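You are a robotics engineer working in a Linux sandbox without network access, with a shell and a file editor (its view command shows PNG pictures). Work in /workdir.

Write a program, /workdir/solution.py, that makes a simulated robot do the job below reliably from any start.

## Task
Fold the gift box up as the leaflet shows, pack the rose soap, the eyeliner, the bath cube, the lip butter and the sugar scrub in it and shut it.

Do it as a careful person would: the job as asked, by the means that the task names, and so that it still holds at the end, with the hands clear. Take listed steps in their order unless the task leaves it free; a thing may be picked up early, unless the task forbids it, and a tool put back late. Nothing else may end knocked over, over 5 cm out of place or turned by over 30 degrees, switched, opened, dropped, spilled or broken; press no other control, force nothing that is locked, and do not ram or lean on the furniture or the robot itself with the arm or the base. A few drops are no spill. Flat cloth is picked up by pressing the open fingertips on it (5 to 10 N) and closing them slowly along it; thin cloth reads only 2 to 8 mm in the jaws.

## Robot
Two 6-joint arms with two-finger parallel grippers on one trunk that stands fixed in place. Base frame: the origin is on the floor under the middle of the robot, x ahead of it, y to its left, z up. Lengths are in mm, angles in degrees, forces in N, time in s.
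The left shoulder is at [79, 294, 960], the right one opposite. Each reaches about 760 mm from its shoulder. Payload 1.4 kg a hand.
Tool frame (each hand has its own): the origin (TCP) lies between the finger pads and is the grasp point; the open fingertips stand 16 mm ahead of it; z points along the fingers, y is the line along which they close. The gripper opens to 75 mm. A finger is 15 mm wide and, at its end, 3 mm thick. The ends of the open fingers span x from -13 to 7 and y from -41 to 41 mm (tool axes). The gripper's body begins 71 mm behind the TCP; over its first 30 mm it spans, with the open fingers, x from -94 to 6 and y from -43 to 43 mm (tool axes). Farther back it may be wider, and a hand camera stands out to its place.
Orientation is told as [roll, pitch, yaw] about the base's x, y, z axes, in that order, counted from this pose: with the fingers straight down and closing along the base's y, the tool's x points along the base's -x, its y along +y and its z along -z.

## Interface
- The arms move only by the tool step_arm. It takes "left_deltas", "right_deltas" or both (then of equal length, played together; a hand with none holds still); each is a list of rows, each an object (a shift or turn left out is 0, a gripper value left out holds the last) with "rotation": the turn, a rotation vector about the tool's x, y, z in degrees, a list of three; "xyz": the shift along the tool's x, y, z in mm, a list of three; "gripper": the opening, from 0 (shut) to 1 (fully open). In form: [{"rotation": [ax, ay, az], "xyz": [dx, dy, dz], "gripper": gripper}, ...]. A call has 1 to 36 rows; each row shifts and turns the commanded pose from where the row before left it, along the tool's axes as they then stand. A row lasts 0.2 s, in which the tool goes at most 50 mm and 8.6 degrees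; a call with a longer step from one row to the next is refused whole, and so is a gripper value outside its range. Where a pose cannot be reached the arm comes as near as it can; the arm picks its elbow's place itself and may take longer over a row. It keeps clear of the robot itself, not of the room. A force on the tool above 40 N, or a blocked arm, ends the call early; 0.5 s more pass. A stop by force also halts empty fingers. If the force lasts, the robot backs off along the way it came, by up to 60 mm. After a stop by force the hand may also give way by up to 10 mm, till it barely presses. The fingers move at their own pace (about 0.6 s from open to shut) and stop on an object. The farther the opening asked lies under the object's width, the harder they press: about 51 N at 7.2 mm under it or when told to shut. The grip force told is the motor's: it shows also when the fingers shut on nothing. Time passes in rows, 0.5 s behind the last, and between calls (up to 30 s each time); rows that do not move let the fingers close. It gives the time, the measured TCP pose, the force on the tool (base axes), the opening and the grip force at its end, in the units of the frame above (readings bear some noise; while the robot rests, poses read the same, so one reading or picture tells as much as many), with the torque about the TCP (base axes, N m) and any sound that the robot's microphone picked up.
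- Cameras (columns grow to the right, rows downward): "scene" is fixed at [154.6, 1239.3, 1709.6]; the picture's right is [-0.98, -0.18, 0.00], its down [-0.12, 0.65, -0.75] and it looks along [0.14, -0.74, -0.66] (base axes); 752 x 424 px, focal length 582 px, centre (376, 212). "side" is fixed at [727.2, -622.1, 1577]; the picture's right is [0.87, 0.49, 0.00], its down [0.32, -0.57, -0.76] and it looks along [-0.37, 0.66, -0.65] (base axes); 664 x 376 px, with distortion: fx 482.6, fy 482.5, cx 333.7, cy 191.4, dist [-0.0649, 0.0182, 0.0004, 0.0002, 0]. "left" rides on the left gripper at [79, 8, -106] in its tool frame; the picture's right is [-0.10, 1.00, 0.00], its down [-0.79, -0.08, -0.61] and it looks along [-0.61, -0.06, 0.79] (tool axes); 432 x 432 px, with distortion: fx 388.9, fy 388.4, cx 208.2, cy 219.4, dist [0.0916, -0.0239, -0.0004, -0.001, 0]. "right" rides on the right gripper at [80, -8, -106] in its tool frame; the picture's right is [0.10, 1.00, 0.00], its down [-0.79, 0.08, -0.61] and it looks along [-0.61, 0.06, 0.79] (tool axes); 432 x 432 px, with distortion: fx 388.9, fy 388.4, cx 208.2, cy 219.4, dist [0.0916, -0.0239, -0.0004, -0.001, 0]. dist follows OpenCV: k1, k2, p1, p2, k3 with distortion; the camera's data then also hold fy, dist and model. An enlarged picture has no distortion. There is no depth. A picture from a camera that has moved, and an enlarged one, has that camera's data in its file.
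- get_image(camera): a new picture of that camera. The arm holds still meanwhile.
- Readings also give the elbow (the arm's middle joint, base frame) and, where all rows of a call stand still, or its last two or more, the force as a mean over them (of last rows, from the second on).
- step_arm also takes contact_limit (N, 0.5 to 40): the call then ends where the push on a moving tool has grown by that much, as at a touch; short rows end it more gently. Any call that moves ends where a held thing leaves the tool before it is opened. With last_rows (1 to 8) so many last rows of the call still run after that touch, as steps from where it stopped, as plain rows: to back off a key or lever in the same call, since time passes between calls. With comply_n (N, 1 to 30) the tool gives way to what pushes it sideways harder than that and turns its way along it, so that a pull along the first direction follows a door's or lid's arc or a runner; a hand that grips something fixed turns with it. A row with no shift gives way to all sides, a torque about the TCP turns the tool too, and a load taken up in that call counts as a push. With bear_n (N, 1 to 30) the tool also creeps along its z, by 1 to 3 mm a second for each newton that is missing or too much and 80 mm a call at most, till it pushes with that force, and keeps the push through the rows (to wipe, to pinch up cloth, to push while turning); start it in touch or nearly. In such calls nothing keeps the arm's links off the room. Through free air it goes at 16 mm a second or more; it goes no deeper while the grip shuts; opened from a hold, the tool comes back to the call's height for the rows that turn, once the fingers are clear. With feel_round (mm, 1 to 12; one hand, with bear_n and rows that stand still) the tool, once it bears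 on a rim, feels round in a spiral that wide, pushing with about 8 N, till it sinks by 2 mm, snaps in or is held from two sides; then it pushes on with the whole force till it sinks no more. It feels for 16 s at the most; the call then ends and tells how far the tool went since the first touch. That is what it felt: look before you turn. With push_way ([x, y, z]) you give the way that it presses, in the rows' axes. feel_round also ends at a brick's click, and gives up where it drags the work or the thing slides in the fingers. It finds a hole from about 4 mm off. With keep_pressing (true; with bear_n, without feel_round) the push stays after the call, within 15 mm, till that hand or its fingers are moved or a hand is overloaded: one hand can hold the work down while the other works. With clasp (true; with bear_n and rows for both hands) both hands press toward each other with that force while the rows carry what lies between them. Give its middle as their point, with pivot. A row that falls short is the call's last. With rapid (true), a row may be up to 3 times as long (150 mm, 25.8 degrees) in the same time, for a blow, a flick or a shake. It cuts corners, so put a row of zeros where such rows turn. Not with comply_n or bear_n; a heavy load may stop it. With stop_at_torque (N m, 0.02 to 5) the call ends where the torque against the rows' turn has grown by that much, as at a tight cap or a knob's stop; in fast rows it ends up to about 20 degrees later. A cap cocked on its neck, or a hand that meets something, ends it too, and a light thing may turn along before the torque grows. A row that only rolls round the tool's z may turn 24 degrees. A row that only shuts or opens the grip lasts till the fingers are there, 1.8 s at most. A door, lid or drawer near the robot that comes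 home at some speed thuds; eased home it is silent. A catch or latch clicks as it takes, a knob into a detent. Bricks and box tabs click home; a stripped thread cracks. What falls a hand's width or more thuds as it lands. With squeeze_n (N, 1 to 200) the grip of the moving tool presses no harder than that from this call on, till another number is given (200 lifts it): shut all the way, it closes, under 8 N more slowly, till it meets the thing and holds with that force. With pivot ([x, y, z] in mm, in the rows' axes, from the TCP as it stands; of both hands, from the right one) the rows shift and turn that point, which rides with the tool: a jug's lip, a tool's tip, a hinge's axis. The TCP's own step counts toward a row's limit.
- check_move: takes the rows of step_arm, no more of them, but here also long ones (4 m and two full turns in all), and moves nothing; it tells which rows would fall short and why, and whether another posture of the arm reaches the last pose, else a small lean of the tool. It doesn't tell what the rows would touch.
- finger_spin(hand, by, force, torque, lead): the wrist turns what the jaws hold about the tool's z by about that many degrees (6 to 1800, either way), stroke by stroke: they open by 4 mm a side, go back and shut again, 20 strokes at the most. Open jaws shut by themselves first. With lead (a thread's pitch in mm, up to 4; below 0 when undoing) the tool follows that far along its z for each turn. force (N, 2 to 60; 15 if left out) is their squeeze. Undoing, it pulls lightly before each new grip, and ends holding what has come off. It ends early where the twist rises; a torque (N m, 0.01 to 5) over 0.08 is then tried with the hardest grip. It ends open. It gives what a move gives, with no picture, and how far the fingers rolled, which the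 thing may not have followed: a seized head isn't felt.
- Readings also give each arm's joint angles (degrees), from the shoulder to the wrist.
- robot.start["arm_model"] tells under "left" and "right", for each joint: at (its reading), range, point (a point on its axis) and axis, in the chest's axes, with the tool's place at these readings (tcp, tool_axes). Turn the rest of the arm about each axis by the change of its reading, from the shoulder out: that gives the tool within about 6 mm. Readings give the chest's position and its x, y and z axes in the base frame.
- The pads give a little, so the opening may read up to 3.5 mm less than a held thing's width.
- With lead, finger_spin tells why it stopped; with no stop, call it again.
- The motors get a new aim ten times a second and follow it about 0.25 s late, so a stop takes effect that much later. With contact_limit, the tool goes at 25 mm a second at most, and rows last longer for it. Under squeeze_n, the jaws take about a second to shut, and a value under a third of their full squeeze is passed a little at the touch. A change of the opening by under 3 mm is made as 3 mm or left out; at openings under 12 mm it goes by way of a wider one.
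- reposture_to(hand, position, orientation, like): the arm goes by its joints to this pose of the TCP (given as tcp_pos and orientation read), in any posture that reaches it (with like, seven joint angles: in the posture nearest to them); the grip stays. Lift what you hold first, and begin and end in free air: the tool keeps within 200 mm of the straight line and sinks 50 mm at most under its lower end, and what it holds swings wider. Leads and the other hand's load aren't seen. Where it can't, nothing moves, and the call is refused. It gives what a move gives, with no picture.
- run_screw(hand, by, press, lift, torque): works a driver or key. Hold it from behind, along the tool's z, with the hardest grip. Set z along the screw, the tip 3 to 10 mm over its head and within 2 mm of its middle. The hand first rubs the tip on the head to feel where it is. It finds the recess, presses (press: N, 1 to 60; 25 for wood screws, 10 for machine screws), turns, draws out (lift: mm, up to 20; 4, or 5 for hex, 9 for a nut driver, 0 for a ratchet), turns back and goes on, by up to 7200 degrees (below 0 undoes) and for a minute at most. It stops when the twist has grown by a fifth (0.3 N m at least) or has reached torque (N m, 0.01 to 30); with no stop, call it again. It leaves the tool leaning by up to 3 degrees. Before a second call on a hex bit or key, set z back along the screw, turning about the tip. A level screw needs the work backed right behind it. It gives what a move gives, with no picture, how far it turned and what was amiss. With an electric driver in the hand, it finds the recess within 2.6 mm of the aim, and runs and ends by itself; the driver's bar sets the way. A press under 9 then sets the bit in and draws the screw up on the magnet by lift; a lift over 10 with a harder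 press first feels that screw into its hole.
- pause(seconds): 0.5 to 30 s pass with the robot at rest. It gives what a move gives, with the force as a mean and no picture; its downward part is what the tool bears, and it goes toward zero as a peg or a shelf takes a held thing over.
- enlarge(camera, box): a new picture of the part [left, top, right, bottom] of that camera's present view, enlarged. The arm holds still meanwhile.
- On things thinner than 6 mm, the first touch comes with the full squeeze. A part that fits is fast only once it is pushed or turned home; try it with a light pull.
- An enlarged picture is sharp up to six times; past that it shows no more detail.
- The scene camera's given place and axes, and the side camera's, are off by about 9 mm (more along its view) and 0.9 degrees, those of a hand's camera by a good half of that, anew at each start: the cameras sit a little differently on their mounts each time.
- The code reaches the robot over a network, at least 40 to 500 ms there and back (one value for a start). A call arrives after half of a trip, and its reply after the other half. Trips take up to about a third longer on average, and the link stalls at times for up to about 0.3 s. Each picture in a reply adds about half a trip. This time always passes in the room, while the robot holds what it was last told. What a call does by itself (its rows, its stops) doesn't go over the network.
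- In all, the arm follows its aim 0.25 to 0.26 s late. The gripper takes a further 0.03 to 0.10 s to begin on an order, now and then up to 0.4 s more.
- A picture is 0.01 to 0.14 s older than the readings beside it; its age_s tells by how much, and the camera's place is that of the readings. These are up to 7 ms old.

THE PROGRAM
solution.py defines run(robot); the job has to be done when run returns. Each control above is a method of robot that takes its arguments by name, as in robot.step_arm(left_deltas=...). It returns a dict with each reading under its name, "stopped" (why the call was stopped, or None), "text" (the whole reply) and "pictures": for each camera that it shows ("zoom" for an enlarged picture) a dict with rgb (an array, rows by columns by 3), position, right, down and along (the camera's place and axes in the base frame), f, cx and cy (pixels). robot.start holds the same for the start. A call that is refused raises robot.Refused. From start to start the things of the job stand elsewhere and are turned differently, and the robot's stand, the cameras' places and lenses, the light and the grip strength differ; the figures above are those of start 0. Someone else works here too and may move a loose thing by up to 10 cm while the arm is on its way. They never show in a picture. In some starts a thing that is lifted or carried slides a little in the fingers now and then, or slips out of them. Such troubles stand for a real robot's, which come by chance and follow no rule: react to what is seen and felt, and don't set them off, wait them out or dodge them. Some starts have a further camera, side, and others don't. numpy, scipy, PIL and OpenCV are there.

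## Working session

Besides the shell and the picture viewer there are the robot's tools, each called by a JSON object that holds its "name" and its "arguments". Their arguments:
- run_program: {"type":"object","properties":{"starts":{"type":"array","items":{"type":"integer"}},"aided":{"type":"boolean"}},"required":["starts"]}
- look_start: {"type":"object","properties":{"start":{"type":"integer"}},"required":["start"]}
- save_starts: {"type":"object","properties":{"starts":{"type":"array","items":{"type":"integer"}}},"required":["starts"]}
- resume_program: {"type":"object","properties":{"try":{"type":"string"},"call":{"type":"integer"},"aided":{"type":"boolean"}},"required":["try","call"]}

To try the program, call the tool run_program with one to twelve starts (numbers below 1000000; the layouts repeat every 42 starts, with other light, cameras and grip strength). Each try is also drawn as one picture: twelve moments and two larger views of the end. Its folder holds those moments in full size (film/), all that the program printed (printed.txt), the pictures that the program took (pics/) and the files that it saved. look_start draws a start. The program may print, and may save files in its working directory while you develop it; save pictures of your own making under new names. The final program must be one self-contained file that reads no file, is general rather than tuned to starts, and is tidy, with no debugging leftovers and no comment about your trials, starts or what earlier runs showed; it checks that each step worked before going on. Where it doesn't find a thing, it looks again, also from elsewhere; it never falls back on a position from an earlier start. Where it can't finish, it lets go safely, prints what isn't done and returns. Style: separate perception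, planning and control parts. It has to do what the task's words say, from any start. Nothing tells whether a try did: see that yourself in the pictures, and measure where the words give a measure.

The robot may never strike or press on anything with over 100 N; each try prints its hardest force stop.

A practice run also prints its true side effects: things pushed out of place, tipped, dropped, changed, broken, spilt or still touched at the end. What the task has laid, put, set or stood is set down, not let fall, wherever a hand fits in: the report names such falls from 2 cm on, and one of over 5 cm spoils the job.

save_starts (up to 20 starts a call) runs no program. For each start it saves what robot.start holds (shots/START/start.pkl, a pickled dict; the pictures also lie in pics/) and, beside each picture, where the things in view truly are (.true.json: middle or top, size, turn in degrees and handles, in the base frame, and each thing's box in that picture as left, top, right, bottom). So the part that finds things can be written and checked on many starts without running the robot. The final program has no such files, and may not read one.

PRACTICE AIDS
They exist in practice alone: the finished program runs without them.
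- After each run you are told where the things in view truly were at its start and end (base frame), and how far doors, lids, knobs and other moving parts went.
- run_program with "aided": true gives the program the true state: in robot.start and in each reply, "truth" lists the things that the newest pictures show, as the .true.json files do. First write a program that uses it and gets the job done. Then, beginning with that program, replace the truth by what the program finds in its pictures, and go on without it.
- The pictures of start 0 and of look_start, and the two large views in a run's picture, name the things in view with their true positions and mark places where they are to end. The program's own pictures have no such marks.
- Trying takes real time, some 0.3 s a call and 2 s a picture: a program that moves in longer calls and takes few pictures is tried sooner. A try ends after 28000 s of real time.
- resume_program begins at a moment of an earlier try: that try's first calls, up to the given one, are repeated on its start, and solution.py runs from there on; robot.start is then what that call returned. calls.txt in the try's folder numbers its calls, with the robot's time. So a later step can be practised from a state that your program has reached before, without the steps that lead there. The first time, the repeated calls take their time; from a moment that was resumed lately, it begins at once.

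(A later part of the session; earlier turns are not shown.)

View /workdir/runs/053_start45/film.png

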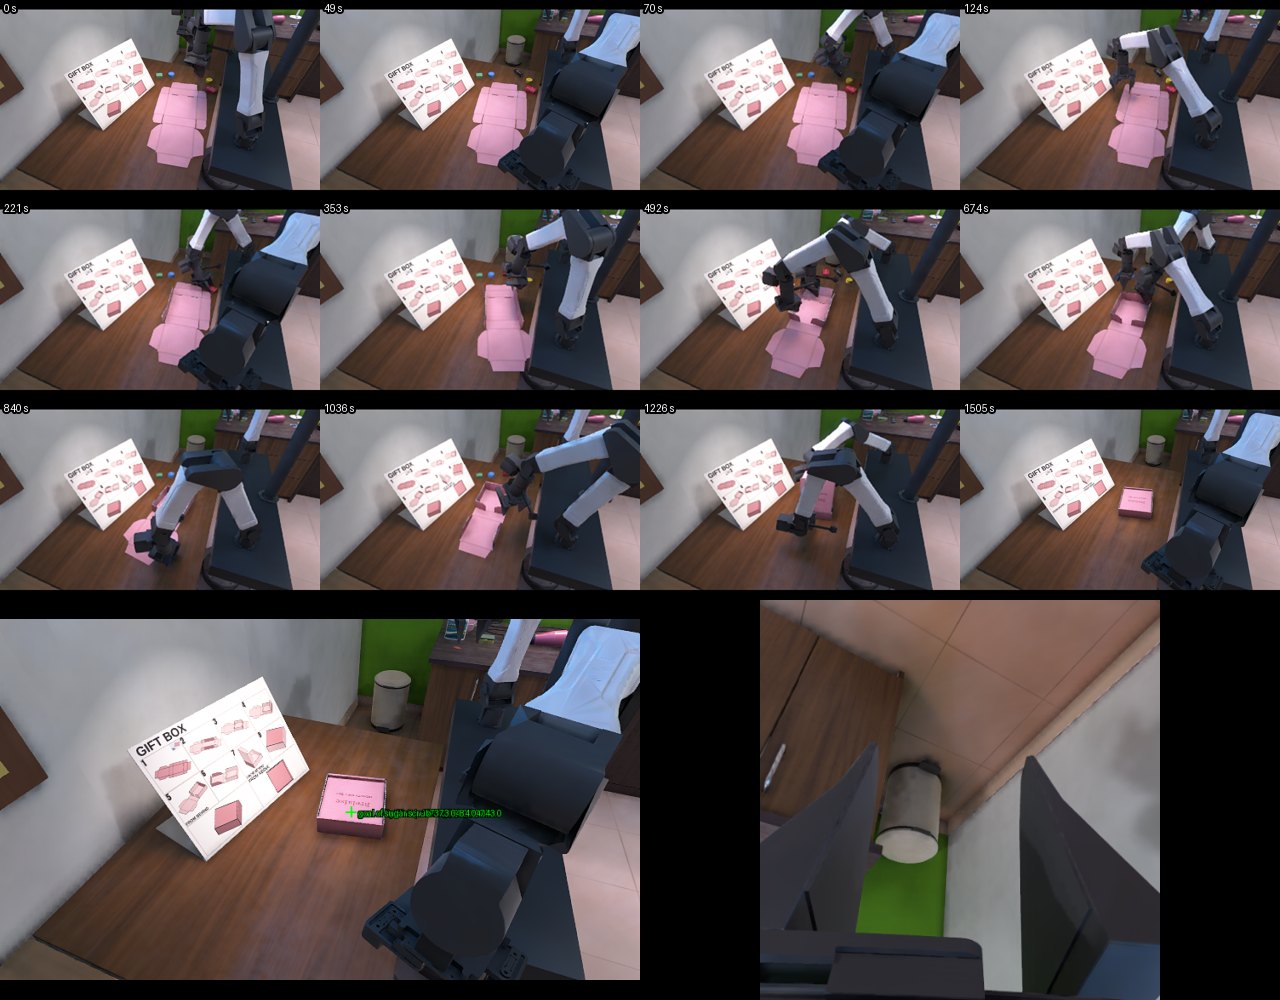

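```bash
cd /workdir; ctx(){ grep -v "look\|sight\|  mark" runs/053_start$1/log.txt | grep -B$3 -A$4 "STOP $2 " | sed -E "s/ (lbe|lfe|rbe|rfe|top)=[-0-9]+(\([-+0-9]+\))?//g" | cut -c1-150; echo; }; ctx 45 51 4 4; ctx 49 167 4 4; ctx 51 211 4 4; ctx 51 268 4 4; ctx 57 63 4 4; ctx 52 681 4 12
```

```text
PLAN 40 0s Pry rs a-0 in3 top50 lean0 K1.0
  move #44 t82 l [107.1  -0.4  12.5] tilt-2.4 F [1 0 0] w63.1/63 g0 | 347,72,8 
  touch #49 t87 l [109.5   0.7   3.1] tilt-2.8 F [-2  1  7] w63.1/63 g0 | 347,72,8 
  insist #50 t94 l [106.4   0.9   4.2] tilt-2.4 F [ 3 -2 22] w55.9/38 g11 | 348,72,8 
  STOP 51 stopped in row 15 (left hand): the force on the tool passed its limit at 40 N (the reading []
  insist #51 t97 l [99.1 -0.  21.9] tilt43.7 F [ 0  0 -2] w41.0/41 g0 | 344,71,8 rs=18
  insist #52 t100 l [111.1   2.3  72.3] tilt-3.9 F [-2  1  0] w75.0/75 g0 | 343,71,8 rs=18
SEEN n2 346,69,7 rs=18
PLAN 55 0s Pry rs a18 in3 top50 lean0 K1.0

SEEN n2 438,162,-4 ls=14 rs=86
PLAN 161 0s Pry ls a14 in3 top30 lean-15 K1.9
  move #164 t344 l [-110.2    5.6   12.9] tilt-2.7 F [ 1  0 -1] w62.0/62 g0 | 435,159,-5 ls=13 rs=85
  touch #166 t346 l [-108.2    6.7    5.5] tilt-2.8 F [ 0 -3 11] w61.7/62 g0 | 435,159,-5 ls=13 rs=85
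  STOP 167 stopped in row 4 (left hand): the force on the tool passed its limit at 40 N (the readings []
  insist #167 t353 l [-108.9    7.1    5.5] tilt-2.4 F [ 0 -1  5] w52.1/52 g0 | 436,160,-5 ls=14 rs=85
  insist #168 t356 l [-110.3    6.1   72.1] tilt-2.1 F [ 2 -2 -1] w74.6/75 g0 | 436,161,-5 ls=14 rs=85
SEEN n2 440,163,-4 ls=14 rs=86
PLAN 172 0s Pry ls a14 in3 top35 lean0 K2.7

SEEN n2 468,92,9 ls=43
PLAN 204 20s Sweep ls a43 in29 top25 lean0 K1.6
  move #207 t417 l [-86.   41.9  13.5] tilt-0.3 F [1 0 0] w74.5/75 g0 | 463,94,9 ls=43
  touch #209 t419 l [-90.8  41.5   4.8] tilt-0.7 F [-1  0  9] w74.5/75 g0 | 463,94,9 ls=43
  STOP 211 stopped in row 18 (left hand): the force on the tool passed its limit at 40 N (the reading []
  insist #211 t425 l [-73.1  43.6  13.9] tilt26.3 F [-3  2  4] w19.5/20 g2 | 476,99,10 ls=93
  insist #212 t428 l [-84.   36.2  67.8] tilt-1.0 F [ 2 -2 -1] w75.0/75 g0 | 488,101,10 ls=58
SEEN n2 492,99,9 ls=59
PLAN 216 1s Sweep ls a59 in40 top30 lean-15 K2.0

PLAN 259 0s Pry rs a4 in3 top50 lean0 K1.0
  move #262 t532 l [109.   38.1  12.1] tilt-2.8 F [-4  1  1] w63.0/63 g0 | 443,139,10 ls=82 rs=4
  touch #266 t536 l [109.7  40.7   3.5] tilt-2.7 F [-2  2  8] w63.0/63 g0 | 443,139,10 ls=82 rs=4
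  insist #267 t542 l [105.3  42.3   2.8] tilt-2.6 F [ 1  0 25] w55.4/38 g7 | 444,140,10 ls=82 rs=5
  STOP 268 stopped in row 13 (left hand): the force on the tool passed its limit at 40 N (the reading []
  insist #268 t545 l [102.3  39.1  16.5] tilt27.1 F [-2  1  1] w48.9/49 g0 | 443,140,10 ls=82 rs=9
  insist #269 t548 l [109.2  42.1  72.3] tilt-3.4 F [-2  0  1] w75.0/75 g0 | 439,139,10 ls=82 rs=9
SEEN n2 444,137,9 ls=83 rs=9
PLAN 272 0s Pry rs a9 in3 top50 lean0 K0.9

PLAN 56 0s Pry rs a21 in3 top50 lean0 K1.3
  move #59 t101 l [107.3   0.9  11. ] tilt-2.7 F [ 0 -1  1] w59.5/60 g0 | 379,290,12 rs=20
  touch #61 t103 l [108.3   0.5   2. ] tilt-3.0 F [-2 -2 11] w59.3/60 g0 | 379,290,12 rs=20
  insist #62 t107 l [106.6  -1.6   1.9] tilt-2.6 F [ 2 -1 25] w48.1/35 g7 | 381,290,12 rs=22
  STOP 63 stopped in row 2 (left hand): the force on the tool passed its limit at 40 N (the readings []
  insist #63 t108 l [108.   -0.9   3.5] tilt-1.5 F [0 0 8] w46.0/46 g9 | 381,290,12 rs=24
  insist #64 t111 l [103.3   0.1  66.3] tilt-3.8 F [ 1 -1  0] w74.9/75 g0 | 380,290,12 rs=21
SEEN n2 375,288,12 rs=21
PLAN 67 0s Pry rs a21 in3 top50 lean0 K1.4

  insist #675 t1489 l [-3.4 87.7 33.6] tilt-60.9 F [ 1  5 -1] w0.0/0 g43 | 410,50,10 bac=90 fro=90 inn=97 ls=89
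  insist #677 t1497 l [  1.4 217.7  43.2] tilt-60.2 F [-2 -2  1] w0.0/0 g42 | 410,50,10 fro=90 inn=97 ls=89 lw=98 lid=5 rs=89
  insist #678 t1499 l [  5.  269.4  71.1] tilt-60.0 F [-2 -2  0] w0.0/0 g42 | 410,50,10 fro=90 inn=97 ls=89 lid=5 rs=89 tuc=67
  insist #679 t1501 r [  5.  -44.2  79.1] tilt-0.2 F [ 3  4 -1] w0.0/0 g42 | 410,50,10 fro=90 inn=97 ls=89 lid=5 rs=89 tuc=67
  STOP 681 None ['left hand out of reach, approached as far as the arm can: row 25 (row 25: joint 4 at its end (1 is at the shoulder); short by 18.0 m
SEEN n3 413,50,9 bac=40 fro=91 inn=90(-8) ls=90 lw=98 rs=90 rw=84 tuc=70(+3)
WRONG None {'top': np.float64(8.418297441048281), 'inner': np.float64(-7.599833102387166)} [ 4.   0.1 -0.3]
MARK raise_back 686 t1520 wall3251 cpu236 410,50,10 fro=90 inn=97 ls=89 lw=98 rs=89 tuc=67
CARRY 688 rose soap right 90 30 [620 -90  45] [380  80   9]
  move #694 t1534 r [ 179.3 -172.5    8.8] tilt0.1 F [0 0 0] w57.9/58 g0 | 410,50,10 fro=90 inn=97 lw=98 lid=5 rs=89 rw=83 tuc=67
  insist #696 t1542 r [-30.1  28.2  26.9] tilt-0.3 F [-1 -1  1] w39.6/0 g12 | 410,50,10 bac=40 inn=97 ls=89 lw=98 rs=89 tuc=67
  touch #700 t1547 r [-24.1  36.2  12.6] tilt-0.6 F [-4 -3 10] w39.6/0 g12 | 410,50,10 bac=40 inn=97 ls=89 lw=98 rs=89 tuc=67
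  insist #701 t1550 r [-25.5  36.   81.6] tilt-0.6 F [ 0  0 -1] w48.8/49 g0 | 410,50,10 bac=39 inn=97 ls=89 lw=98 rs=89 tuc=67
CARRY 705 eyeliner right 90 15 [ 550 -176   43] [422   2   9]
  move #710 t1562 r [  98.2 -245.7    6.6] tilt0.1 F [-2  0  2] w37.7/38 g0 | 410,50,10 fro=90 inn=97 lw=98 lid=5 rw=83 tuc=67
  insist #712 t1569 r [ -2.3 -48.2  27.5] tilt-0.3 F [-4 -2  1] w19.6/0 g14 | 410,50,10 fro=90 inn=97 ls=89 lw=98 rs=89 tuc=67
  touch #715 t1573 r [  2.6 -50.    7.7] tilt-0.2 F [-2  0  6] w19.6/0 g14 | 410,50,10 fro=90 inn=97 ls=89 lw=98 rs=89 tuc=67
```

```bash
cd /workdir; python3 tmp/t72.py 053 | cut -c1-260
```

```text
053_start45
  rs:P t50 l0 K1.0 @348,72,8 -0>18! 18>71  S t45 33>137  S t35 80>145
  ls:P t45 l0 K2.0 @345,90,19 0>48 19>69  S t40 33>136  S t35 70>142
  inn:P t50 l0 K1.0 @345,89,19 0>6 8>50  S t25 79>92  S t25 80>92
  lw:P t30 l-15 K1.9 @389,92,-10 0>33 11>44 18>52 23>58  lw:P t35 l0 K3.1 @386,93,-9 25>68  S t30 32>142 72>159
  rw:P t50 l0 K1.1 @386,94,-10 0>53 24>79  S t45 40>160
  tuc:P t45 l15 K2.2 @391,48,-1 1>48  tuc:P t50 l0 K1.7 @390,47,-1 20>76  S t45 37>125
053_start46
  rs:P t50 l0 K0.9 @409,129,10 0>52 22>79  S t45 38>137  S t35 81>144
  ls:P t35 l0 K1.9 @398,125,8 0>38 13>50 19>59 26>67  S t35 32>123  S t30 64>135 80>138
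  inn:P t50 l15 K1.0 @412,126,10 0>46  S t25 78>92  S t25 77>92
  lw:P t40 l-15 K2.6 @391,131,2 0>43 17>62 28>72  S t40 34>135  S t35 75>158
  rw:P t50 l0 K1.2 @392,133,1 1>9 9>59 26>87  S t45 42>155
  tuc:P t50 l0 K1.8 @394,92,0 1>53 23>79  S t45 40>125
053_start47
  ls:P t35 l0 K2.6 @421,99,-12 0>38 11>50 21>62 28>87  S t30 48>117 67>135  S t25 80>136
  rs:P t50 l0 K1.0 @392,134,0 0>53 22>77  S t45 36>137  S t35 81>142
  inn:P t50 l15 K1.4 @369,130,-3 1>45  S t25 74>92  S t25 79>92
  lw:P t45 l-15 K3.0 @386,130,1 1>0 1>0  lw:P t45 l0 K4.5 @385,141,1 1>0  lw:P t50 l0 K3.0 @453,-43,20 2>54 23>80  S t45 40>156
  rw:P t50 l0 K1.3 @452,-43,19 -0>52 21>80  S t45 39>160
  tuc:P t50 l0 K3.1 @448,-44,20 1>53 24>83  S t45 41>124
053_start48
  rs:P t50 l0 K1.0 @421,96,24 -0>53 22>77  S t45 36>140
  ls:P t45 l15 K1.8 @417,92,23 -0>48 20>68  S t45 31>137  S t30 80>142
  inn:P t50 l0 K1.0 @391,137,1 1>48  S t25 82>92  S t25 75>92
053_start49
  rs:P t50 l-15 K0.8 @454,157,-5 0>16 15>71  S t45 33>138  S t35 82>142
  ls:P t30 l-15 K1.9 @435,159,-5 0>6 6>39 14>14!  ls:P t35 l0 K2.7 @435,160,-5 14>53 23>62  S t35 29>113  S t30 59>134 72>136  S t25 82>137
  inn:P t50 l15 K1.1 @460,159,-3 0>48  S t25 74>92  S t25 75>92
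  lw:P t35 l0 K2.3 @389,175,-9 0>11 11>48 20>60 28>69  S t35 33>130  S t30 74>161
  rw:P t50 l0 K1.0 @392,174,-11 0>12 11>66  S t45 31>150
  tuc:P t50 l0 K1.3 @383,173,-10 1>53 24>79  S t45 40>128
053_start50
  rs:P t50 l0 K1.2 @400,262,41 0>52 21>77  S t45 37>141  S t35 82>147
  ls:P t45 l0 K2.1 @396,256,41 0>9 9>58 26>76  S t45 38>138  S t35 81>141
  inn:P t50 l15 K1.2 @397,258,41 1>44  S t25 81>92  S t25 75>92
  lw:P t45 l-15 K3.0 @407,188,11 0>49 20>75  S t45 37>150
  rw:P t50 l0 K1.4 @407,190,11 0>19 20>76  S t45 36>158
  tuc:P t50 l0 K1.7 @406,142,1 1>53 23>78  S t45 38>126
053_start51
  ls:P t25 l0 K1.8 @461,81,0 -0>28 8>35 14>43  ls:P t35 l-15 K2.5 @455,80,-1 16>56  ls:P t25 l0 K1.9 @452,79,-1 25>55  ls:P t30 l0 K2.7 @449,79,-1 26>62  S t30 29>68  S t35 35>126  S t25 44>122  S t25 43>93!  S t30 59>136  S t30 79>139
  rs:P t50 l0 K0.9 @454,138,10 0>4 4>9! 9>58 27>87  S t45 41>138  S t35 81>144
  inn:P t50 l15 K1.0 @413,137,9 1>48  S t25 81>92  S t25 78>92
  lw:P t30 l0 K2.6 @433,94,-8 1>34 10>45 17>52 22>58 26>62 28>65  S t30 32>122  S t25 60>124 71>156
  rw:P t50 l0 K1.0 @433,47,0 0>20 19>76  S t45 37>150
  tuc:P t50 l0 K1.6 @430,2,0 1>53 22>79  S t45 38>127
053_start52
  ls:P t30 l-15 K2.1 @461,306,4 0>33 10>43 17>52 23>57 26>62  S t30 30>71 36>122  S t25 61>135 78>137  S t25 81>139
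  rs:P t50 l0 K1.0 @413,183,-9 0>52 22>79  S t45 38>139  S t35 81>143
  inn:P t50 l15 K1.5 @409,181,-10 0>48  S t25 75>92  S t25 77>92
  lw:P t30 l0 K2.1 @409,181,-9 0>9 9>42 17>47 21>55 25>57 28>63  S t30 31>135 71>166
  rw:P t50 l0 K1.0 @407,181,-9 1>9 9>62  S t45 30>145
  tuc:P t50 l0 K1.0 @416,186,-10 1>53 22>78  S t45 39>128
053_start57
  rs:P t50 l0 K1.2 @384,291,13 0>20 21>24! 21>78  S t45 37>138  S t35 82>143
  ls:P t40 l-15 K2.7 @372,287,12 1>4 5>49 20>65  S t45 31>90  S t35 55>135  S t35 79>139
  inn:P t50 l15 K1.8 @386,294,15 0>48  S t25 80>92
  lw:P t40 l-15 K2.7 @395,133,2 -1>44 17>62 28>75  S t40 36>142  S t35 78>162
  rw:P t50 l0 K1.3 @396,136,1 -1>17 16>72  S t45 32>146
  tuc:P t50 l0 K1.8 @392,134,2 0>53 25>78  S t45 39>126
053_start58
  rs:P t50 l0 K0.9 @461,121,1 0>53 21>79  S t45 39>139  S t35 82>144
  ls:P t30 l0 K2.1 @445,122,1 0>7 6>40 16>49 20>55 25>60 29>64  S t40 32>133  S t30 68>135 80>138
  inn:P t50 l15 K0.9 @461,121,2 0>48  S t25 80>92  S t25 79>92
  lw:P t35 l-15 K2.1 @403,93,-10 0>40 14>55 24>68  S t35 32>109  S t30 71>160
  rw:P t50 l0 K1.0 @413,91,-13 0>16 16>72  S t45 34>154
  tuc:P t50 l0 K1.7 @423,48,0 1>53 23>79  S t45 39>127
053_start59
  ls:P t30 l-15 K2.1 @405,90,-27 0>33 10>44 18>52 24>58 27>63  S t30 31>121 61>135  S t25 79>136 81>136
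  rs:P t50 l0 K1.0 @407,130,-1 0>10 10>64 30>104  S t35 54>138 72>141
  inn:P t50 l0 K1.0 @385,128,-3 1>50  S t25 78>92  S t25 78>92
  lw:P t45 l0 K3.0 @443,-1,20 1>49 21>71  S t45 35>150
  rw:P t50 l0 K1.3 @443,-2,20 0>52 23>79  S t45 38>160
  tuc:P t50 l0 K3.0 @441,-4,20 1>54 24>80  S t45 40>126
053_start61
  ls:P t25 l0 K1.8 @456,25,-6 -0>29 9>37 12>42 17>46  ls:P t35 l-15 K2.3 @447,26,-6 19>59 27>69  S t35 33>126  S t30 64>136  S t25 80>137  S t35 81>138
  rs:P t50 l0 K1.0 @408,129,-1 1>14 15>68  S t45 33>138  S t35 82>144
  inn:P t50 l15 K1.2 @398,128,-3 -0>46  S t25 77>92  S t25 79>92
  lw:P t45 l0 K2.6 @479,-48,20 0>48  lw:P t40 l0 K2.2 @478,-49,20 19>64  lw:P t45 l0 K2.6 @477,-49,20 30>99  S t35 52>148
  rw:P t50 l0 K1.1 @478,-49,19 -0>52 21>78  S t45 38>157
  tuc:P t45 l0 K2.5 @476,-51,19 0>13 12>62 27>83  S t45 39>126
```

```bash
cd /workdir; wc -l src/*.py; cat src/k_hands.py
```

```text
   206 src/a_geometry.py
   169 src/b_robot.py
   238 src/c_box.py
   214 src/d_views.py
   248 src/e_belief.py
    93 src/f_things.py
   176 src/g_paths.py
   218 src/h_folds.py
   173 src/i_pairs.py
   429 src/j_lid.py
   167 src/k_hands.py
   510 src/m_job.py
  2841 total


# ======================================================================================
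# Control: arms and cameras
# ======================================================================================

class Trouble(Exception):
    """A step could not be done."""


class Hands:
    """Drives the arms to true poses, and takes pictures."""

    def __init__(self, robot, belief):
        self.robot, self.belief, self.reading = robot, belief, dict(robot.start)
        self.aims = {side: self.posture(side) for side in SIGN}
        self.trims = {side: np.zeros(6) for side in SIGN}
        self.jaws = {side: self.width(side) for side in SIGN}
        self.progress, self.clicks = 0, 0
        self.samples = {name: self._view(name, picture) for name, picture in robot.start["pictures"].items()}

    def posture(self, side):
        return np.delete(np.array(self.reading[side + "_joint angles"], float), 2)

    def width(self, side):
        return self.reading[side + "_width"]

    def strain(self, side):
        """The torques with which the joints press on something."""
        return (self.aims[side] - self.trims[side] - self.posture(side)) / MOTOR_GIVE

    def pose(self, side):
        return self.belief.model(side).pose(self.posture(side) - GEAR_GIVE * self.strain(side))

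    def step(self, side):
        return Step(self.pose(side), self.jaws[side])

    def picture(self, name, box=None):
        reply = self._call("enlarge", camera=name, box=box) if box else self._call("get_image", camera=name)
        return self._view(name, reply["pictures"]["zoom" if box else name])

    def wait(self, seconds):
        for done in range(0, seconds, 30):
            self._call("pause", seconds=min(seconds - done, 30))

    def travel(self, side, path, opening):
        """Go through free air by way of some postures; tells whether the arm got there."""
        self.trims[side] = np.zeros(6)
        last = path[-1] + ((path[-2] if len(path) > 1 else self.aims[side]) - path[-1]) * 0.03
        if not self._play({side: [(posture, opening) for posture in path[:-1] + [last, path[-1]]]}):
            return False
        self.anchor(side)
        return True

    def anchor(self, side):
        """After a stop the robot may aim elsewhere than it is thought to; a free hand shows where."""
        for _ in range(2):
            goal = self.aims[side]
            shift, angle = hand_pose(side, goal).gap(hand_pose(side, self.posture(side)))
            if shift > 6 or angle > 2:
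                self.aims[side] = self.posture(side)
                self._play({side: [(goal, self.jaws[side])]})

    def follow(self, ways, **options):
        """Take one hand or both through steps, each in a row or more; tells whether they went all the way."""
        return self._play({side: [(self._aim(side, step), step.opening) for step in steps]
                           for side, steps in ways.items()}, **options)

    def insist(self, ways, **options):
        """Like follow, but it goes on where the robot stops because the card has slid in the jaws."""
        idle = {side: [(self.aims[side], self.jaws[side])] for side in SIGN if side not in ways}
        trims = dict(self.trims)
        while not self.follow(ways, **options):
            if "left the tool" not in str(self.reading["stopped"]) or idle and not self._play(idle):
                return False
            self.trims = dict(trims)
            ways = {side: steps[min(self.progress, len(steps) - 1):] for side, steps in ways.items()}
        return True

    def move(self, side, step, pace=30.0, **options):
        """Go straight to a step, by `pace` mm a row."""
        start = self.step(side)
        shift, angle = start.pose.gap(step.pose)
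        return self.follow({side: start.line(step, int(max(shift / pace, angle / 7)) + 1)}, **options)

    def grip(self, side, opening, **options):
        """Work the jaws while the hand keeps its aim."""
        return self._play({side: [(self.aims[side], opening)] * 3}, **options)

    def settle(self, side, step, tolerance=1.0):
        """Work off what the joints' friction leaves between a free hand and its goal."""
        model = self.belief.model(side)
        goal = model.posture(step.pose, exact=True)
        for _ in range(4):
            shift, angle = model.pose(self.posture(side)).gap(step.pose)
            if shift < tolerance and angle < 0.6 * tolerance:
                break
            trim = self.trims[side] + goal - self.posture(side)
            self.trims[side] = trim / max(np.abs(trim).max() / 3, 1)
            self.follow({side: [step]})

    def touch(self, side, step):
        """Come down till the hand's contact point lightly touches; tells how much higher than the step it does."""
        above = step.shifted(9 * UP)
        self.move(side, above)
        self.settle(side, above)
        depth = 0.5 + 5 / self.belief.model(side).stiffness(self.posture(side))
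        way = above.line(step.shifted(-depth * UP), 4)
        for _ in range(4):
            self.follow({side: way})
            height = self.pose(side).at(step.contact)[2] - step.pose.at(step.contact)[2]
            if self.reading[side + "_wrist_force"][2] > 4:
                break
            way = [way[-1].shifted(-2 * UP)]
        return height

    def _aim(self, side, step):
        model = self.belief.model(side)
        posture = model.posture(step.pose, exact=True)
        return np.clip(posture + model.give(posture, step.force, step.contact) + self.trims[side], JOINT_LOW, JOINT_HIGH)

    def _play(self, ways, **options):
        rows, ends = {side: [] for side in ways}, []
        aims, jaws = dict(self.aims), dict(self.jaws)
        for goals in zip(*ways.values()):
            goals = dict(zip(ways, goals))
            for count in itertools.count(1):
                parts = {side: self._rows(side, aims[side], goal[0], count) for side, goal in goals.items()}
                if all(np.linalg.norm(row["xyz"]) < 48 and np.linalg.norm(row["rotation"]) < 8.4
                       for part in parts.values() for row in part):
                    break
            for side, (aim, opening) in goals.items():
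                if abs(opening - ways[side][-1][1]) < 3:
                    opening = ways[side][-1][1]
                if abs(opening - jaws[side]) >= 3 or (opening != jaws[side] and opening in (0, JAWS)):
                    parts[side][0]["gripper"], jaws[side] = float(np.clip(opening / JAWS, 0, 1)), opening
                rows[side] += parts[side]
                aims[side] = aim
            ends.append(len(rows[side]))
        for first in range(0, ends[-1], 36):
            reply = self._call("step_arm", **{side + "_deltas": rows[side][first:first + 36] for side in rows}, **options)
            if reply["stopped"] or "out of reach" in reply["text"]:
                for side in SIGN if reply["stopped"] else ways:
                    self.aims[side], self.trims[side] = self.posture(side), np.zeros(6)
                self.jaws.update({side: self.width(side) for side in ways})
                row = re.search(r"in row (\d+)", str(reply["stopped"]))
                self.progress = np.searchsorted(ends, first + int(row[1]) if row else ends[-1])
                return False
        self.aims, self.jaws = aims, jaws
        return True

    @staticmethod
    def _rows(side, start, goal, count):
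        if np.array_equal(start, goal):
            return [{"xyz": [0.0] * 3, "rotation": [0.0] * 3} for _ in range(count)]
        poses = [hand_pose(side, posture).backed(TIP_AHEAD) for posture in np.linspace(start, goal, count + 1)]
        return [{"xyz": ((b.point - a.point) @ a.axes).tolist(), "rotation": turn_vector(a.axes.T @ b.axes).tolist()}
                for a, b in zip(poses, poses[1:])]

    def _call(self, tool, **arguments):
        reply = getattr(self.robot, tool)(**arguments)
        self.reading.update(reply)
        self.clicks += "".join(re.findall(r"heard:.*", reply["text"])).count("click")
        return reply

    def _view(self, name, picture):
        return View(name, picture, {side: self.posture(side) for side in SIGN}, {side: self.width(side) for side in SIGN})
```

```bash
cd /workdir; cat src/m_job.py
```

```text
# ======================================================================================
# Control: looking and moving about
# ======================================================================================

FAINT_SIGHT, PLAIN_SIGHT = 0.45, 0.72
NEAR_LOOK, FAR_LOOK = (210, 300), (260, 380)


def moves_of(plan, work):
    if not plan.moves:
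        raise Trouble(f"the hands find no room to {work}")
    return plan.moves


class Worker:
    """Keeps the picture of the table up to date, and brings the hands to where they work."""

    def __init__(self, robot):
        self.belief = Belief()
        self.hands = Hands(robot, self.belief)
        self.gifts, self.leaflet, self.table = all_gifts(), None, None
        self.calibrated, self.busy, self.random = set(), set(), np.random.default_rng(0)

    @property
    def box(self):
        return self.belief.box

    @property
    def idle(self):
        return [side for side in SIGN if side not in self.busy]

    @property
    def world(self):
        return World(self.box, self.leaflet, [gift for gift in self.gifts if gift.place is not None],
                     {side: self.belief.model(side) for side in SIGN}, {side: self.hands.posture(side) for side in SIGN},
                     dict(self.hands.jaws), {side: 0 if side in self.calibrated else 20 for side in SIGN}, self.table)

    def travel(self, side, posture, opening):
        for _ in range(3):
            path = self.world.route(side, posture, max(opening, self.hands.jaws[side]))
            if path and self.hands.travel(side, path, opening):
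                return
            if not path and posture is not PARKED and OTHER[side] in self.idle:
                self.park(OTHER[side])
        raise Trouble(f"the {side} arm finds no free way")

    def park(self, side):
        self.travel(side, PARKED, self.hands.jaws[side])

    def make_way(self, side, steps):
        """Park the other arm if it is idle and near some steps of this one."""
        world, other = self.world, OTHER[side]
        spheres = world.models[other].spheres(world.postures[other], JAWS)
        if other in self.idle and (between_arms(world.spheres(side, steps), spheres) - RADII).min() < 15:
            self.park(other)

    def go(self, side, step):
        self.make_way(side, [step])
        self.travel(side, self.belief.model(side).posture(step.pose, exact=True), step.opening)

    def approach(self, move):
        self.make_way(move.side, move.key_steps())
        self.go(move.side, move.hover)
        self.busy.add(move.side)

    def begin(self, move):
        self.approach(move)
        self.hands.settle(move.side, move.hover, 2.0)
        if not self.hands.move(move.side, move.steps[0]):
            raise Trouble(f"the {move.side} hand met something")

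    def work(self, ways, **options):
        if not self.hands.insist(ways, **options):
            raise Trouble(f"the {' and '.join(ways)} hand was stopped")

    def let_go(self, side, gap=0.0, way=UP * HOVER):
        """Stop pressing, open the jaws by a gap, and draw the hand back."""
        step = self.hands.step(side)
        if gap:
            step = replace(step, opening=min(self.hands.width(side) + gap, JAWS))
        self.hands.insist({side: [step, step, step] + step.line(step.shifted(way), 4)}, squeeze_n=200)
        self.busy.discard(side)

    def release(self):
        """Let go with each hand that is at work."""
        for side in sorted(self.busy):
            self.let_go(side, 25 * (self.hands.width(side) > 1), HOVER * unit(UP - self.hands.pose(side).axes[:, 2]))

    def withdraw(self):
        for side in SIGN:
            self.park(side)

    def look(self, name):
        """Fit the box to a new picture; tells whether it fits."""
        border = 10 + 2 * self.belief.doubts()[0]
        frame = None if name in SIGN else self.belief.camera(self.hands.samples[name]).frame(self.box.corners(), max(border, 25))
        return self.belief.update(self.hands.picture(name, frame)) > GOOD_FIT

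    def look_well(self, sides, distances):
        """Look at the box from where one of some hands learns most."""
        world, options = self.world, []
        for side in sides:
            for posture in lookouts(world, side, self.box.corners(), distances, self.random):
                gain = self.belief.promise(self.hands.samples[side].moved({**world.postures, side: posture}))
                options.append((gain - 0.02 * world.effort(side, posture), side, posture))
        if not options:
            return False
        _, side, posture = max(options, key=lambda option: option[0])
        self.travel(side, posture, JAWS)
        return self.look(side)

    def inspect(self):
        """Look at the box till its place and its creases are known. Creases that weren't worked on may stay hidden.

        Where a few pictures don't settle it, the search begins anew, wider and with the arms out of the way.
        """
        belief = self.belief
        worked = belief.doubts()[3:] > 3
        for attempt in range(12):
            if attempt in (4, 8):
                belief.expect(shift=5 * attempt)
                self.withdraw()
            if attempt % 4 == 0:
                self.look("scene")
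            if (self.look_well(self.idle, (220, 380)) and belief.doubts()[:3].max() < 2
                    and (belief.doubts()[3:] * (worked | (attempt < 3))).max() < min(3 + attempt, DOUBT)):
                return belief.drop_doubts()
        raise Trouble("the box can't be made out")

    def find_box(self):
        """Find the blank and the leaflet, and learn how the arms and cameras truly stand."""
        scene = self.hands.picture("scene")
        self.belief.mask(scene)
        self.leaflet = find_leaflet(scene, self.belief.camera(scene))[0]
        for name in ("scene", "left", "right"):
            view = scene if name == "scene" else self.hands.picture(name)
            if self.belief.find_blank(view) > 0.1 and self.belief.update(view) > GOOD_FIT:
                break
        else:
            raise Trouble("the blank can't be seen")
        for side in SIGN:
            if sum(self.look_well([side], (190, 330)) for _ in range(5)) < 3:
                raise Trouble(f"the {side} camera can't make the blank out")
            self.calibrated.add(side)
            self.park(side)
        self.look("scene")
        later = self.hands.picture("scene")
        self.belief.mask(later)
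        self.leaflet = max((find_leaflet(view, self.belief.camera(view)) for view in (scene, later)), key=lambda found: found[1])[0]


# ======================================================================================
# Control: the gifts
# ======================================================================================

class Carrier(Worker):
    """Finds the gifts and carries them."""

    def sight(self, gift, view):
        self.belief.mask(view)
        return find_gift(view, self.belief.camera(view), gift, self.world)

    def spot(self, gift, view):
        """Take a gift's place from a picture if it plainly shows there."""
        score, place, level = self.sight(gift, view)
        if score > PLAIN_SIGHT:
            gift.found(place, level)
        return score > PLAIN_SIGHT

    def look_down(self, point, distances):
        """A picture of a point and what is around it, from as steeply above as a hand can take it; or None."""
        world, options = self.world, []
        for side in self.idle:
            for posture in lookouts(world, side, [point], distances, self.random):
                eye = world.models[side].pose(posture).at(LENS[side])
                shown = np.mean(world.box.crossings(eye, point + grid((0, 0, 0), (25, 25, 0), (25, 25, 1))).min(0) > 0)
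                options.append((unit(eye - point)[2] + shown - 0.002 * world.effort(side, posture), side, posture))
        if not options:
            return None
        _, side, posture = max(options, key=lambda option: option[0])
        self.travel(side, posture, JAWS)
        return self.hands.picture(side)

    def hints(self, gift):
        """Where to look for a gift, and from how far: where the scene camera shows it, where it last lay, then all around."""
        for last in (gift.place, None):
            score, place, _ = self.sight(gift, self.hands.picture("scene"))
            yield from ((point, NEAR_LOOK) for point in (place if score > FAINT_SIGHT else None, last) if point is not None)
            self.withdraw()
        around = grid((470, -60, 0), (190, 280, 0), (127, 140, 1)) + flat(self.random.uniform(-50, 50, 2))
        first = self.box.at(0, -300) if gift.place is None else gift.place
        yield from ((point, FAR_LOOK) for point in sorted(around, key=lambda point: np.linalg.norm(point - flat(first))))

    def seek(self, gift):
        """Find a gift with a hand's camera. What shows off the point looked at is looked at once more, from another side."""
        for point, first in self.hints(gift):
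            for distances in (first, NEAR_LOOK):
                view = self.look_down(flat(point, TABLE_Z + 22), distances)
                score, place, level = self.sight(gift, view) if view else (0, None, None)
                if score < FAINT_SIGHT:
                    break
                if score > PLAIN_SIGHT and np.linalg.norm((place - point)[:2]) < 30:
                    return gift.found(place, level)
                point = place
        raise Trouble(f"the {gift.name} can't be found")

    def find_gifts(self):
        """Find the gifts that aren't packed; the black one last, as the others may be taken for it."""
        for gift in sorted(self.gifts, key=lambda gift: gift.hues is None):
            if gift.level == TABLE_Z:
                self.seek(gift)
        self.table = self.table or Table(self.box, self.leaflet, self.gifts)

    def recover(self):
        """See how things stand after a step has gone wrong."""
        self.withdraw()
        if self.table:
            self.belief.expect()
            self.inspect()
            with contextlib.suppress(Trouble):
                self.find_gifts()

    def reach_for(self, gift, goals, level):
        """Bring a hand over a gift, following it if it has been moved; gives the plan to carry it from there."""
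        for _ in range(6):
            plan = plan_carry(self.world, gift, goals, level)
            if plan is None:
                raise Trouble(f"the hands find no way to carry the {gift.name}")
            grip, before = plan[0], gift.place
            self.make_way(grip.side, plan[2])
            self.go(grip.side, grip.lookout)
            seen = self.spot(gift, self.hands.picture(grip.side))
            if not seen:
                self.seek(gift)
            if np.abs(gift.place - before).max() < 10 and (plan := best_carry(self.world, [(0, grip)], goals, level)):
                if not seen:
                    self.make_way(grip.side, plan[2])
                    self.go(grip.side, grip.lookout)
                return plan
        raise Trouble(f"the {gift.name} doesn't stay in its place")

    def carry(self, gift, goals, level):
        """Take a gift to one of some places, or back if the way is barred; set it down, and see where it lies."""
        grip, place, steps = self.reach_for(gift, goals, level)
        side, hands, around = grip.side, self.hands, grip.around(9)
        shut = replace(around, opening=0)
        self.busy.add(side)
        hands.move(side, around.shifted(UP * 24))
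        hands.settle(side, around.shifted(UP * 24))
        gift.set_down = False
        if hands.move(side, around, 8) and hands.follow({side: [shut] * 2}, squeeze_n=14) and hands.width(side) > 10:
            if not hands.insist({side: steps[:-1]}):
                steps, place, level = steps[hands.progress::-1] + [shut], grip.place, gift.level
                hands.insist({side: steps[:-1]})
            if hands.width(side) > 10:
                hands.touch(side, steps[-1])
                gift.place, gift.level, gift.set_down = place, level, True
        self.let_go(side, 9)
        hands.move(side, replace(grip, skew=0).lookout)
        if not self.spot(gift, hands.picture(side)):
            self.seek(gift)

    def clear(self, boxes, spheres):
        """Set the gifts aside that lie in the way of some work; gives those that have to stay."""
        for _ in range(2 * len(self.gifts)):
            errand = next_aside(self.world, in_the_way(self.gifts, boxes, spheres), boxes, spheres)
            if not errand:
                break
            self.carry(*errand)
        return in_the_way(self.gifts, boxes, spheres)

    def pack(self):
        """Lay each gift on its bed, where it is clear of the lid's flaps."""
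        carries = dict.fromkeys(self.gifts, 0)
        while errand := next_to_pack(self.world, [gift for gift, count in carries.items()
                                                  if count < 6 and not bedded(self.box, gift, 9 + 3 * count)]):
            carries[errand[0]] += 1
            self.carry(*errand)
        for gift in self.gifts:
            if gift.level == TABLE_Z:
                raise Trouble(f"the {gift.name} can't be laid in the box")


# ======================================================================================
# Control: the box
# ======================================================================================

class Folder(Carrier):
    """Folds the box and shuts it."""

    def arrange(self, planner, work):
        """Move the box, and the gifts in its way, till a planner finds good moves for some work; gives these."""
        fixed = []
        for attempt in range(6):
            world = self.world
            place, plan = best_place(world, planner, fixed)
            if place is None or attempt > 1 + len(fixed):
                crowded = planner(world)
                if crowded.moves and (attempt > 1 or crowded.cost < plan.cost + 8):
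                    return crowded.moves
            spheres = [centres for move in moves_of(plan, work) for centres in world.spheres(move.side, move.key_steps())]
            staying = self.clear([self.box] if place is None else slide(self.box, place), spheres)
            if set(staying) - set(fixed):
                fixed = [gift for gift in self.gifts if gift in fixed + staying]
            elif place is not None:
                self.slide(*moves_of(plan_slide(self.world, place), "slide the box"))
        raise Trouble(f"the hands find no room to {work}")

    def slide(self, move):
        side, steps = move.side, move.steps
        if steps[0].force.any():
            self.approach(move)
            rise = UP * self.hands.touch(side, steps[0].pressing(NO_FORCE))
            steps = [step.shifted(rise) for step in [steps[0].pressing(steps[0].force * UP)] * 2 + steps]
        else:
            self.begin(move)
            steps = [replace(steps[0], opening=0)] * 2 + steps[1:]
        self.work({side: steps}, squeeze_n=15)
        self.let_go(side, 26)
        self.belief.expect(place=move.boxes[-1].place, shift=17)
        self.inspect()

    def hold(self, hold):
        side, step = hold.side, hold.steps[0]
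        self.approach(hold)
        free = step.pressing(NO_FORCE)
        rise = UP * self.hands.touch(side, free)
        self.work({side: free.shifted(rise).line(step.shifted(rise), 4)[1:]})

    def stroke(self, flap, work, misses=0):
        """Make one stroke at a flap, staying at its peak so that the crease sets, and see what it has done."""
        hands = self.hands
        stroke, = self.arrange(lambda world: plan_stroke(world, flap, misses), work)
        side = stroke.side
        self.approach(stroke)
        self.look(side)
        stroke = stroke.renewed(self.box)
        stroke = replace(stroke, hinge=stroke.hinge + UP * hands.touch(side, stroke.start))
        if hands.insist({side: stroke.press()}, squeeze_n=7) and hands.insist({side: stroke.steps()}, squeeze_n=stroke.squeeze):
            hands.wait(stroke.seconds)
            hands.insist({side: stroke.release()}, squeeze_n=200)
        else:
            here = hands.step(side)
            opened = replace(here, opening=JAWS).shifted(UP * ((JAWS - here.opening) / 2 * abs(here.pose.axes[2, 1]) + 5))
            hands.insist({side: here.line(opened, 5) + opened.line(replace(stroke.hover, opening=JAWS), 6)}, squeeze_n=200)
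        self.busy.discard(side)
        self.belief.expect({flap.creases[-1]: stroke.outcome})
        self.inspect()
        return stroke

    def fold(self, name, goal, least):
        """Bend a flap till it rests at its goal, or till more strokes would gain nothing."""
        flap, full_strokes, misses = FLAPS[name], 0, 0
        for _ in range(16):
            angle = flap.angle(self.box)
            if angle >= (goal if full_strokes < 3 else least):
                return
            full_strokes += self.stroke(flap, f"fold the {name} up", misses).peak == flap.peak
            misses += flap.angle(self.box) < angle + 3
        if flap.angle(self.box) < least:
            raise Trouble(f"the {name} doesn't stay up")

    def fold_sides(self):
        for name in sorted(SIDES, key=lambda name: plan_stroke(self.world, FLAPS[name]).cost):
            self.fold(name, 82, 76)

    def fold_ears(self):
        """Fold the four ears in. The inner wall's edge is eased off the table first, as there is no room for that later."""
        if max(self.box[ear] for ear in EARS[2:]) < 20:
            self.fold("inner", 14, 10)
        for ear in EARS:
            for attempt in itertools.count():
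                if self.box[ear] > 72 - 4 * attempt:
                    break
                if attempt == 4:
                    raise Trouble(f"the {ear} doesn't stay in")
                self.push_ear(ear)

    def push_ear(self, ear):
        hold, push = self.arrange(lambda world: plan_ear(world, ear), f"fold the {ear} in")
        wall = PANELS[ear].parent
        self.hold(hold)
        self.begin(push)
        self.belief.expect({ear: (85, 20), wall: (self.box[wall] - 4, 3.5)})
        self.work({push.side: push.steps})
        self.hands.wait(2)
        self.work({push.side: [step.pressing(NO_FORCE) for step in push.steps[-2:-7:-1]]})
        self.let_go(push.side)
        self.let_go(hold.side)
        self.inspect()

    def roll_front(self):
        """Fold the front wall up and roll it over the ears till its tabs sit in the floor's slots."""
        for attempt in itertools.count():
            if self.box["front"] > 82 and self.box["top"] + self.box["inner"] > 168:
                return
            if attempt == 3:
                raise Trouble("the front wall's tabs don't take")
            for name in SIDES:
                if self.box[name] < 82:
                    self.stroke(replace(FLAPS[name], peak=95), f"set the {name} upright")
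            hold, roll = self.arrange(plan_roll, "roll the front wall")
            self.hold(hold)
            self.begin(roll)
            self.belief.expect({name: (angle, 3) for name, angle in zip(FRONT_WALL + SIDES, ROLL[-1][:3] + (88,) * 4)})
            locked = False
            try:
                for first, second in zip(roll.steps, roll.steps[1:]):
                    self.work({roll.side: first.line(second, 4)}, squeeze_n=30)
                self.let_go(hold.side)
                locked = self.lock(roll.side, hold.side)
            finally:
                angles = ((90, 2), (90, 2), (90, 2)) if locked else ((55, 20), (30, 5), (68, 20))
                self.belief.expect(dict(zip(FRONT_WALL, angles)))
            self.let_go(roll.side, 30 if locked else 52)
            self.inspect()

    def lock(self, pinching, pressing):
        """Press the rolled wall's top down, easing and renewing the pinch on it, till the tabs click."""
        hands, clicks = self.hands, self.hands.clicks
        self.look(pressing)
        press, = moves_of(plan_one(self.world, ridge_presses(self.box, pressing)), "press the front wall home")
        self.approach(press)
        ridge = press.steps[0].shifted(UP * hands.touch(pressing, press.steps[0]))
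        for force in (12, 22, 29, 35, 35, 37):
            if hands.clicks > clicks + 1:
                break
            hands.follow({pressing: [ridge.pressing(-force * UP)] * 4})
            if force > 20:
                hands.grip(pinching, 13, squeeze_n=200)
                hands.grip(pinching, 0)
        self.let_go(pressing)
        return hands.clicks > clicks

    def fold_lid_flaps(self):
        for name in WINGS:
            self.fold(name, 83, 79)
        self.fold("tuck", 52, 42)

    def raise_back(self):
        """Lift the lid off the table by its tuck, then push the back wall upright."""
        for attempt in itertools.count():
            box = self.box
            if box["back"] > 37 - 2 * attempt:
                return
            if attempt == 5:
                raise Trouble("the back wall doesn't stay up")
            if swing(box) < 14:
                self.bend(*self.arrange(plan_lift, "lift the lid"), {"back": (20, 8), "lid": (4, 8), "tuck": (box["tuck"] - 3, 4)})
            else:
                self.bend(*self.arrange(plan_back, "push the back wall up"), {"back": (42, 8), "lid": (box["lid"] + 4, 10)})

    def bend(self, hold, move, outcome):
        self.hold(hold)
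        self.begin(move)
        self.belief.expect(outcome)
        self.work({move.side: move.steps[:move.peak]}, squeeze_n=15)
        self.hands.wait(4)
        self.work({move.side: move.steps[move.peak:]})
        self.let_go(move.side, move.hover.opening, -60 * move.steps[-1].pose.axes[:, 2])
        self.let_go(hold.side)
        self.inspect()

    def shut(self):
        """Push the lid over and down while the other hand holds the box and guides the tuck in; see that it stays."""
        for attempt in itertools.count():
            if swing(self.box) > 176:
                return
            if attempt == 3:
                raise Trouble("the lid doesn't stay shut")
            guide, push = self.arrange(plan_shut, "shut the lid")
            self.begin(guide)
            self.begin(push)
            self.belief.expect({"back": (55, 20), "lid": (40, 30), "tuck": (self.box["tuck"], 20)})
            for i in range(0, len(push.steps), 5):
                self.work({move.side: move.steps[i:i + 5] for move in (guide, push)})
            self.hands.wait(4)
            self.belief.expect({name: (90, 2) for name in ("back", "lid", "tuck") + WINGS})
            self.release()
            self.withdraw()
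            self.hands.wait(30)
            self.inspect()


# ======================================================================================
# Control: the job
# ======================================================================================

def run(robot):
    folder = Folder(robot)
    tasks = [("find the box", folder.find_box), ("find the gifts", folder.find_gifts), ("fold the sides up", folder.fold_sides),
             ("fold the ears in", folder.fold_ears), ("roll the front wall", folder.roll_front),
             ("fold the lid's flaps", folder.fold_lid_flaps), ("fold the back wall up", folder.raise_back),
             ("pack the gifts", folder.pack), ("shut the lid", folder.shut), ("draw the hands back", folder.withdraw)]
    for done, (_, task) in enumerate(tasks):
        for attempt in range(4):
            try:
                if attempt:
                    folder.recover()
                task()
                break
            except (Trouble, robot.Refused) as trouble:
                reason = trouble
                folder.release()
        else:
            print(f"Not done: {', '.join(name for name, _ in tasks[done:])}. Reason: {reason}.")
            return
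    print("The box is folded, packed and shut.")
```

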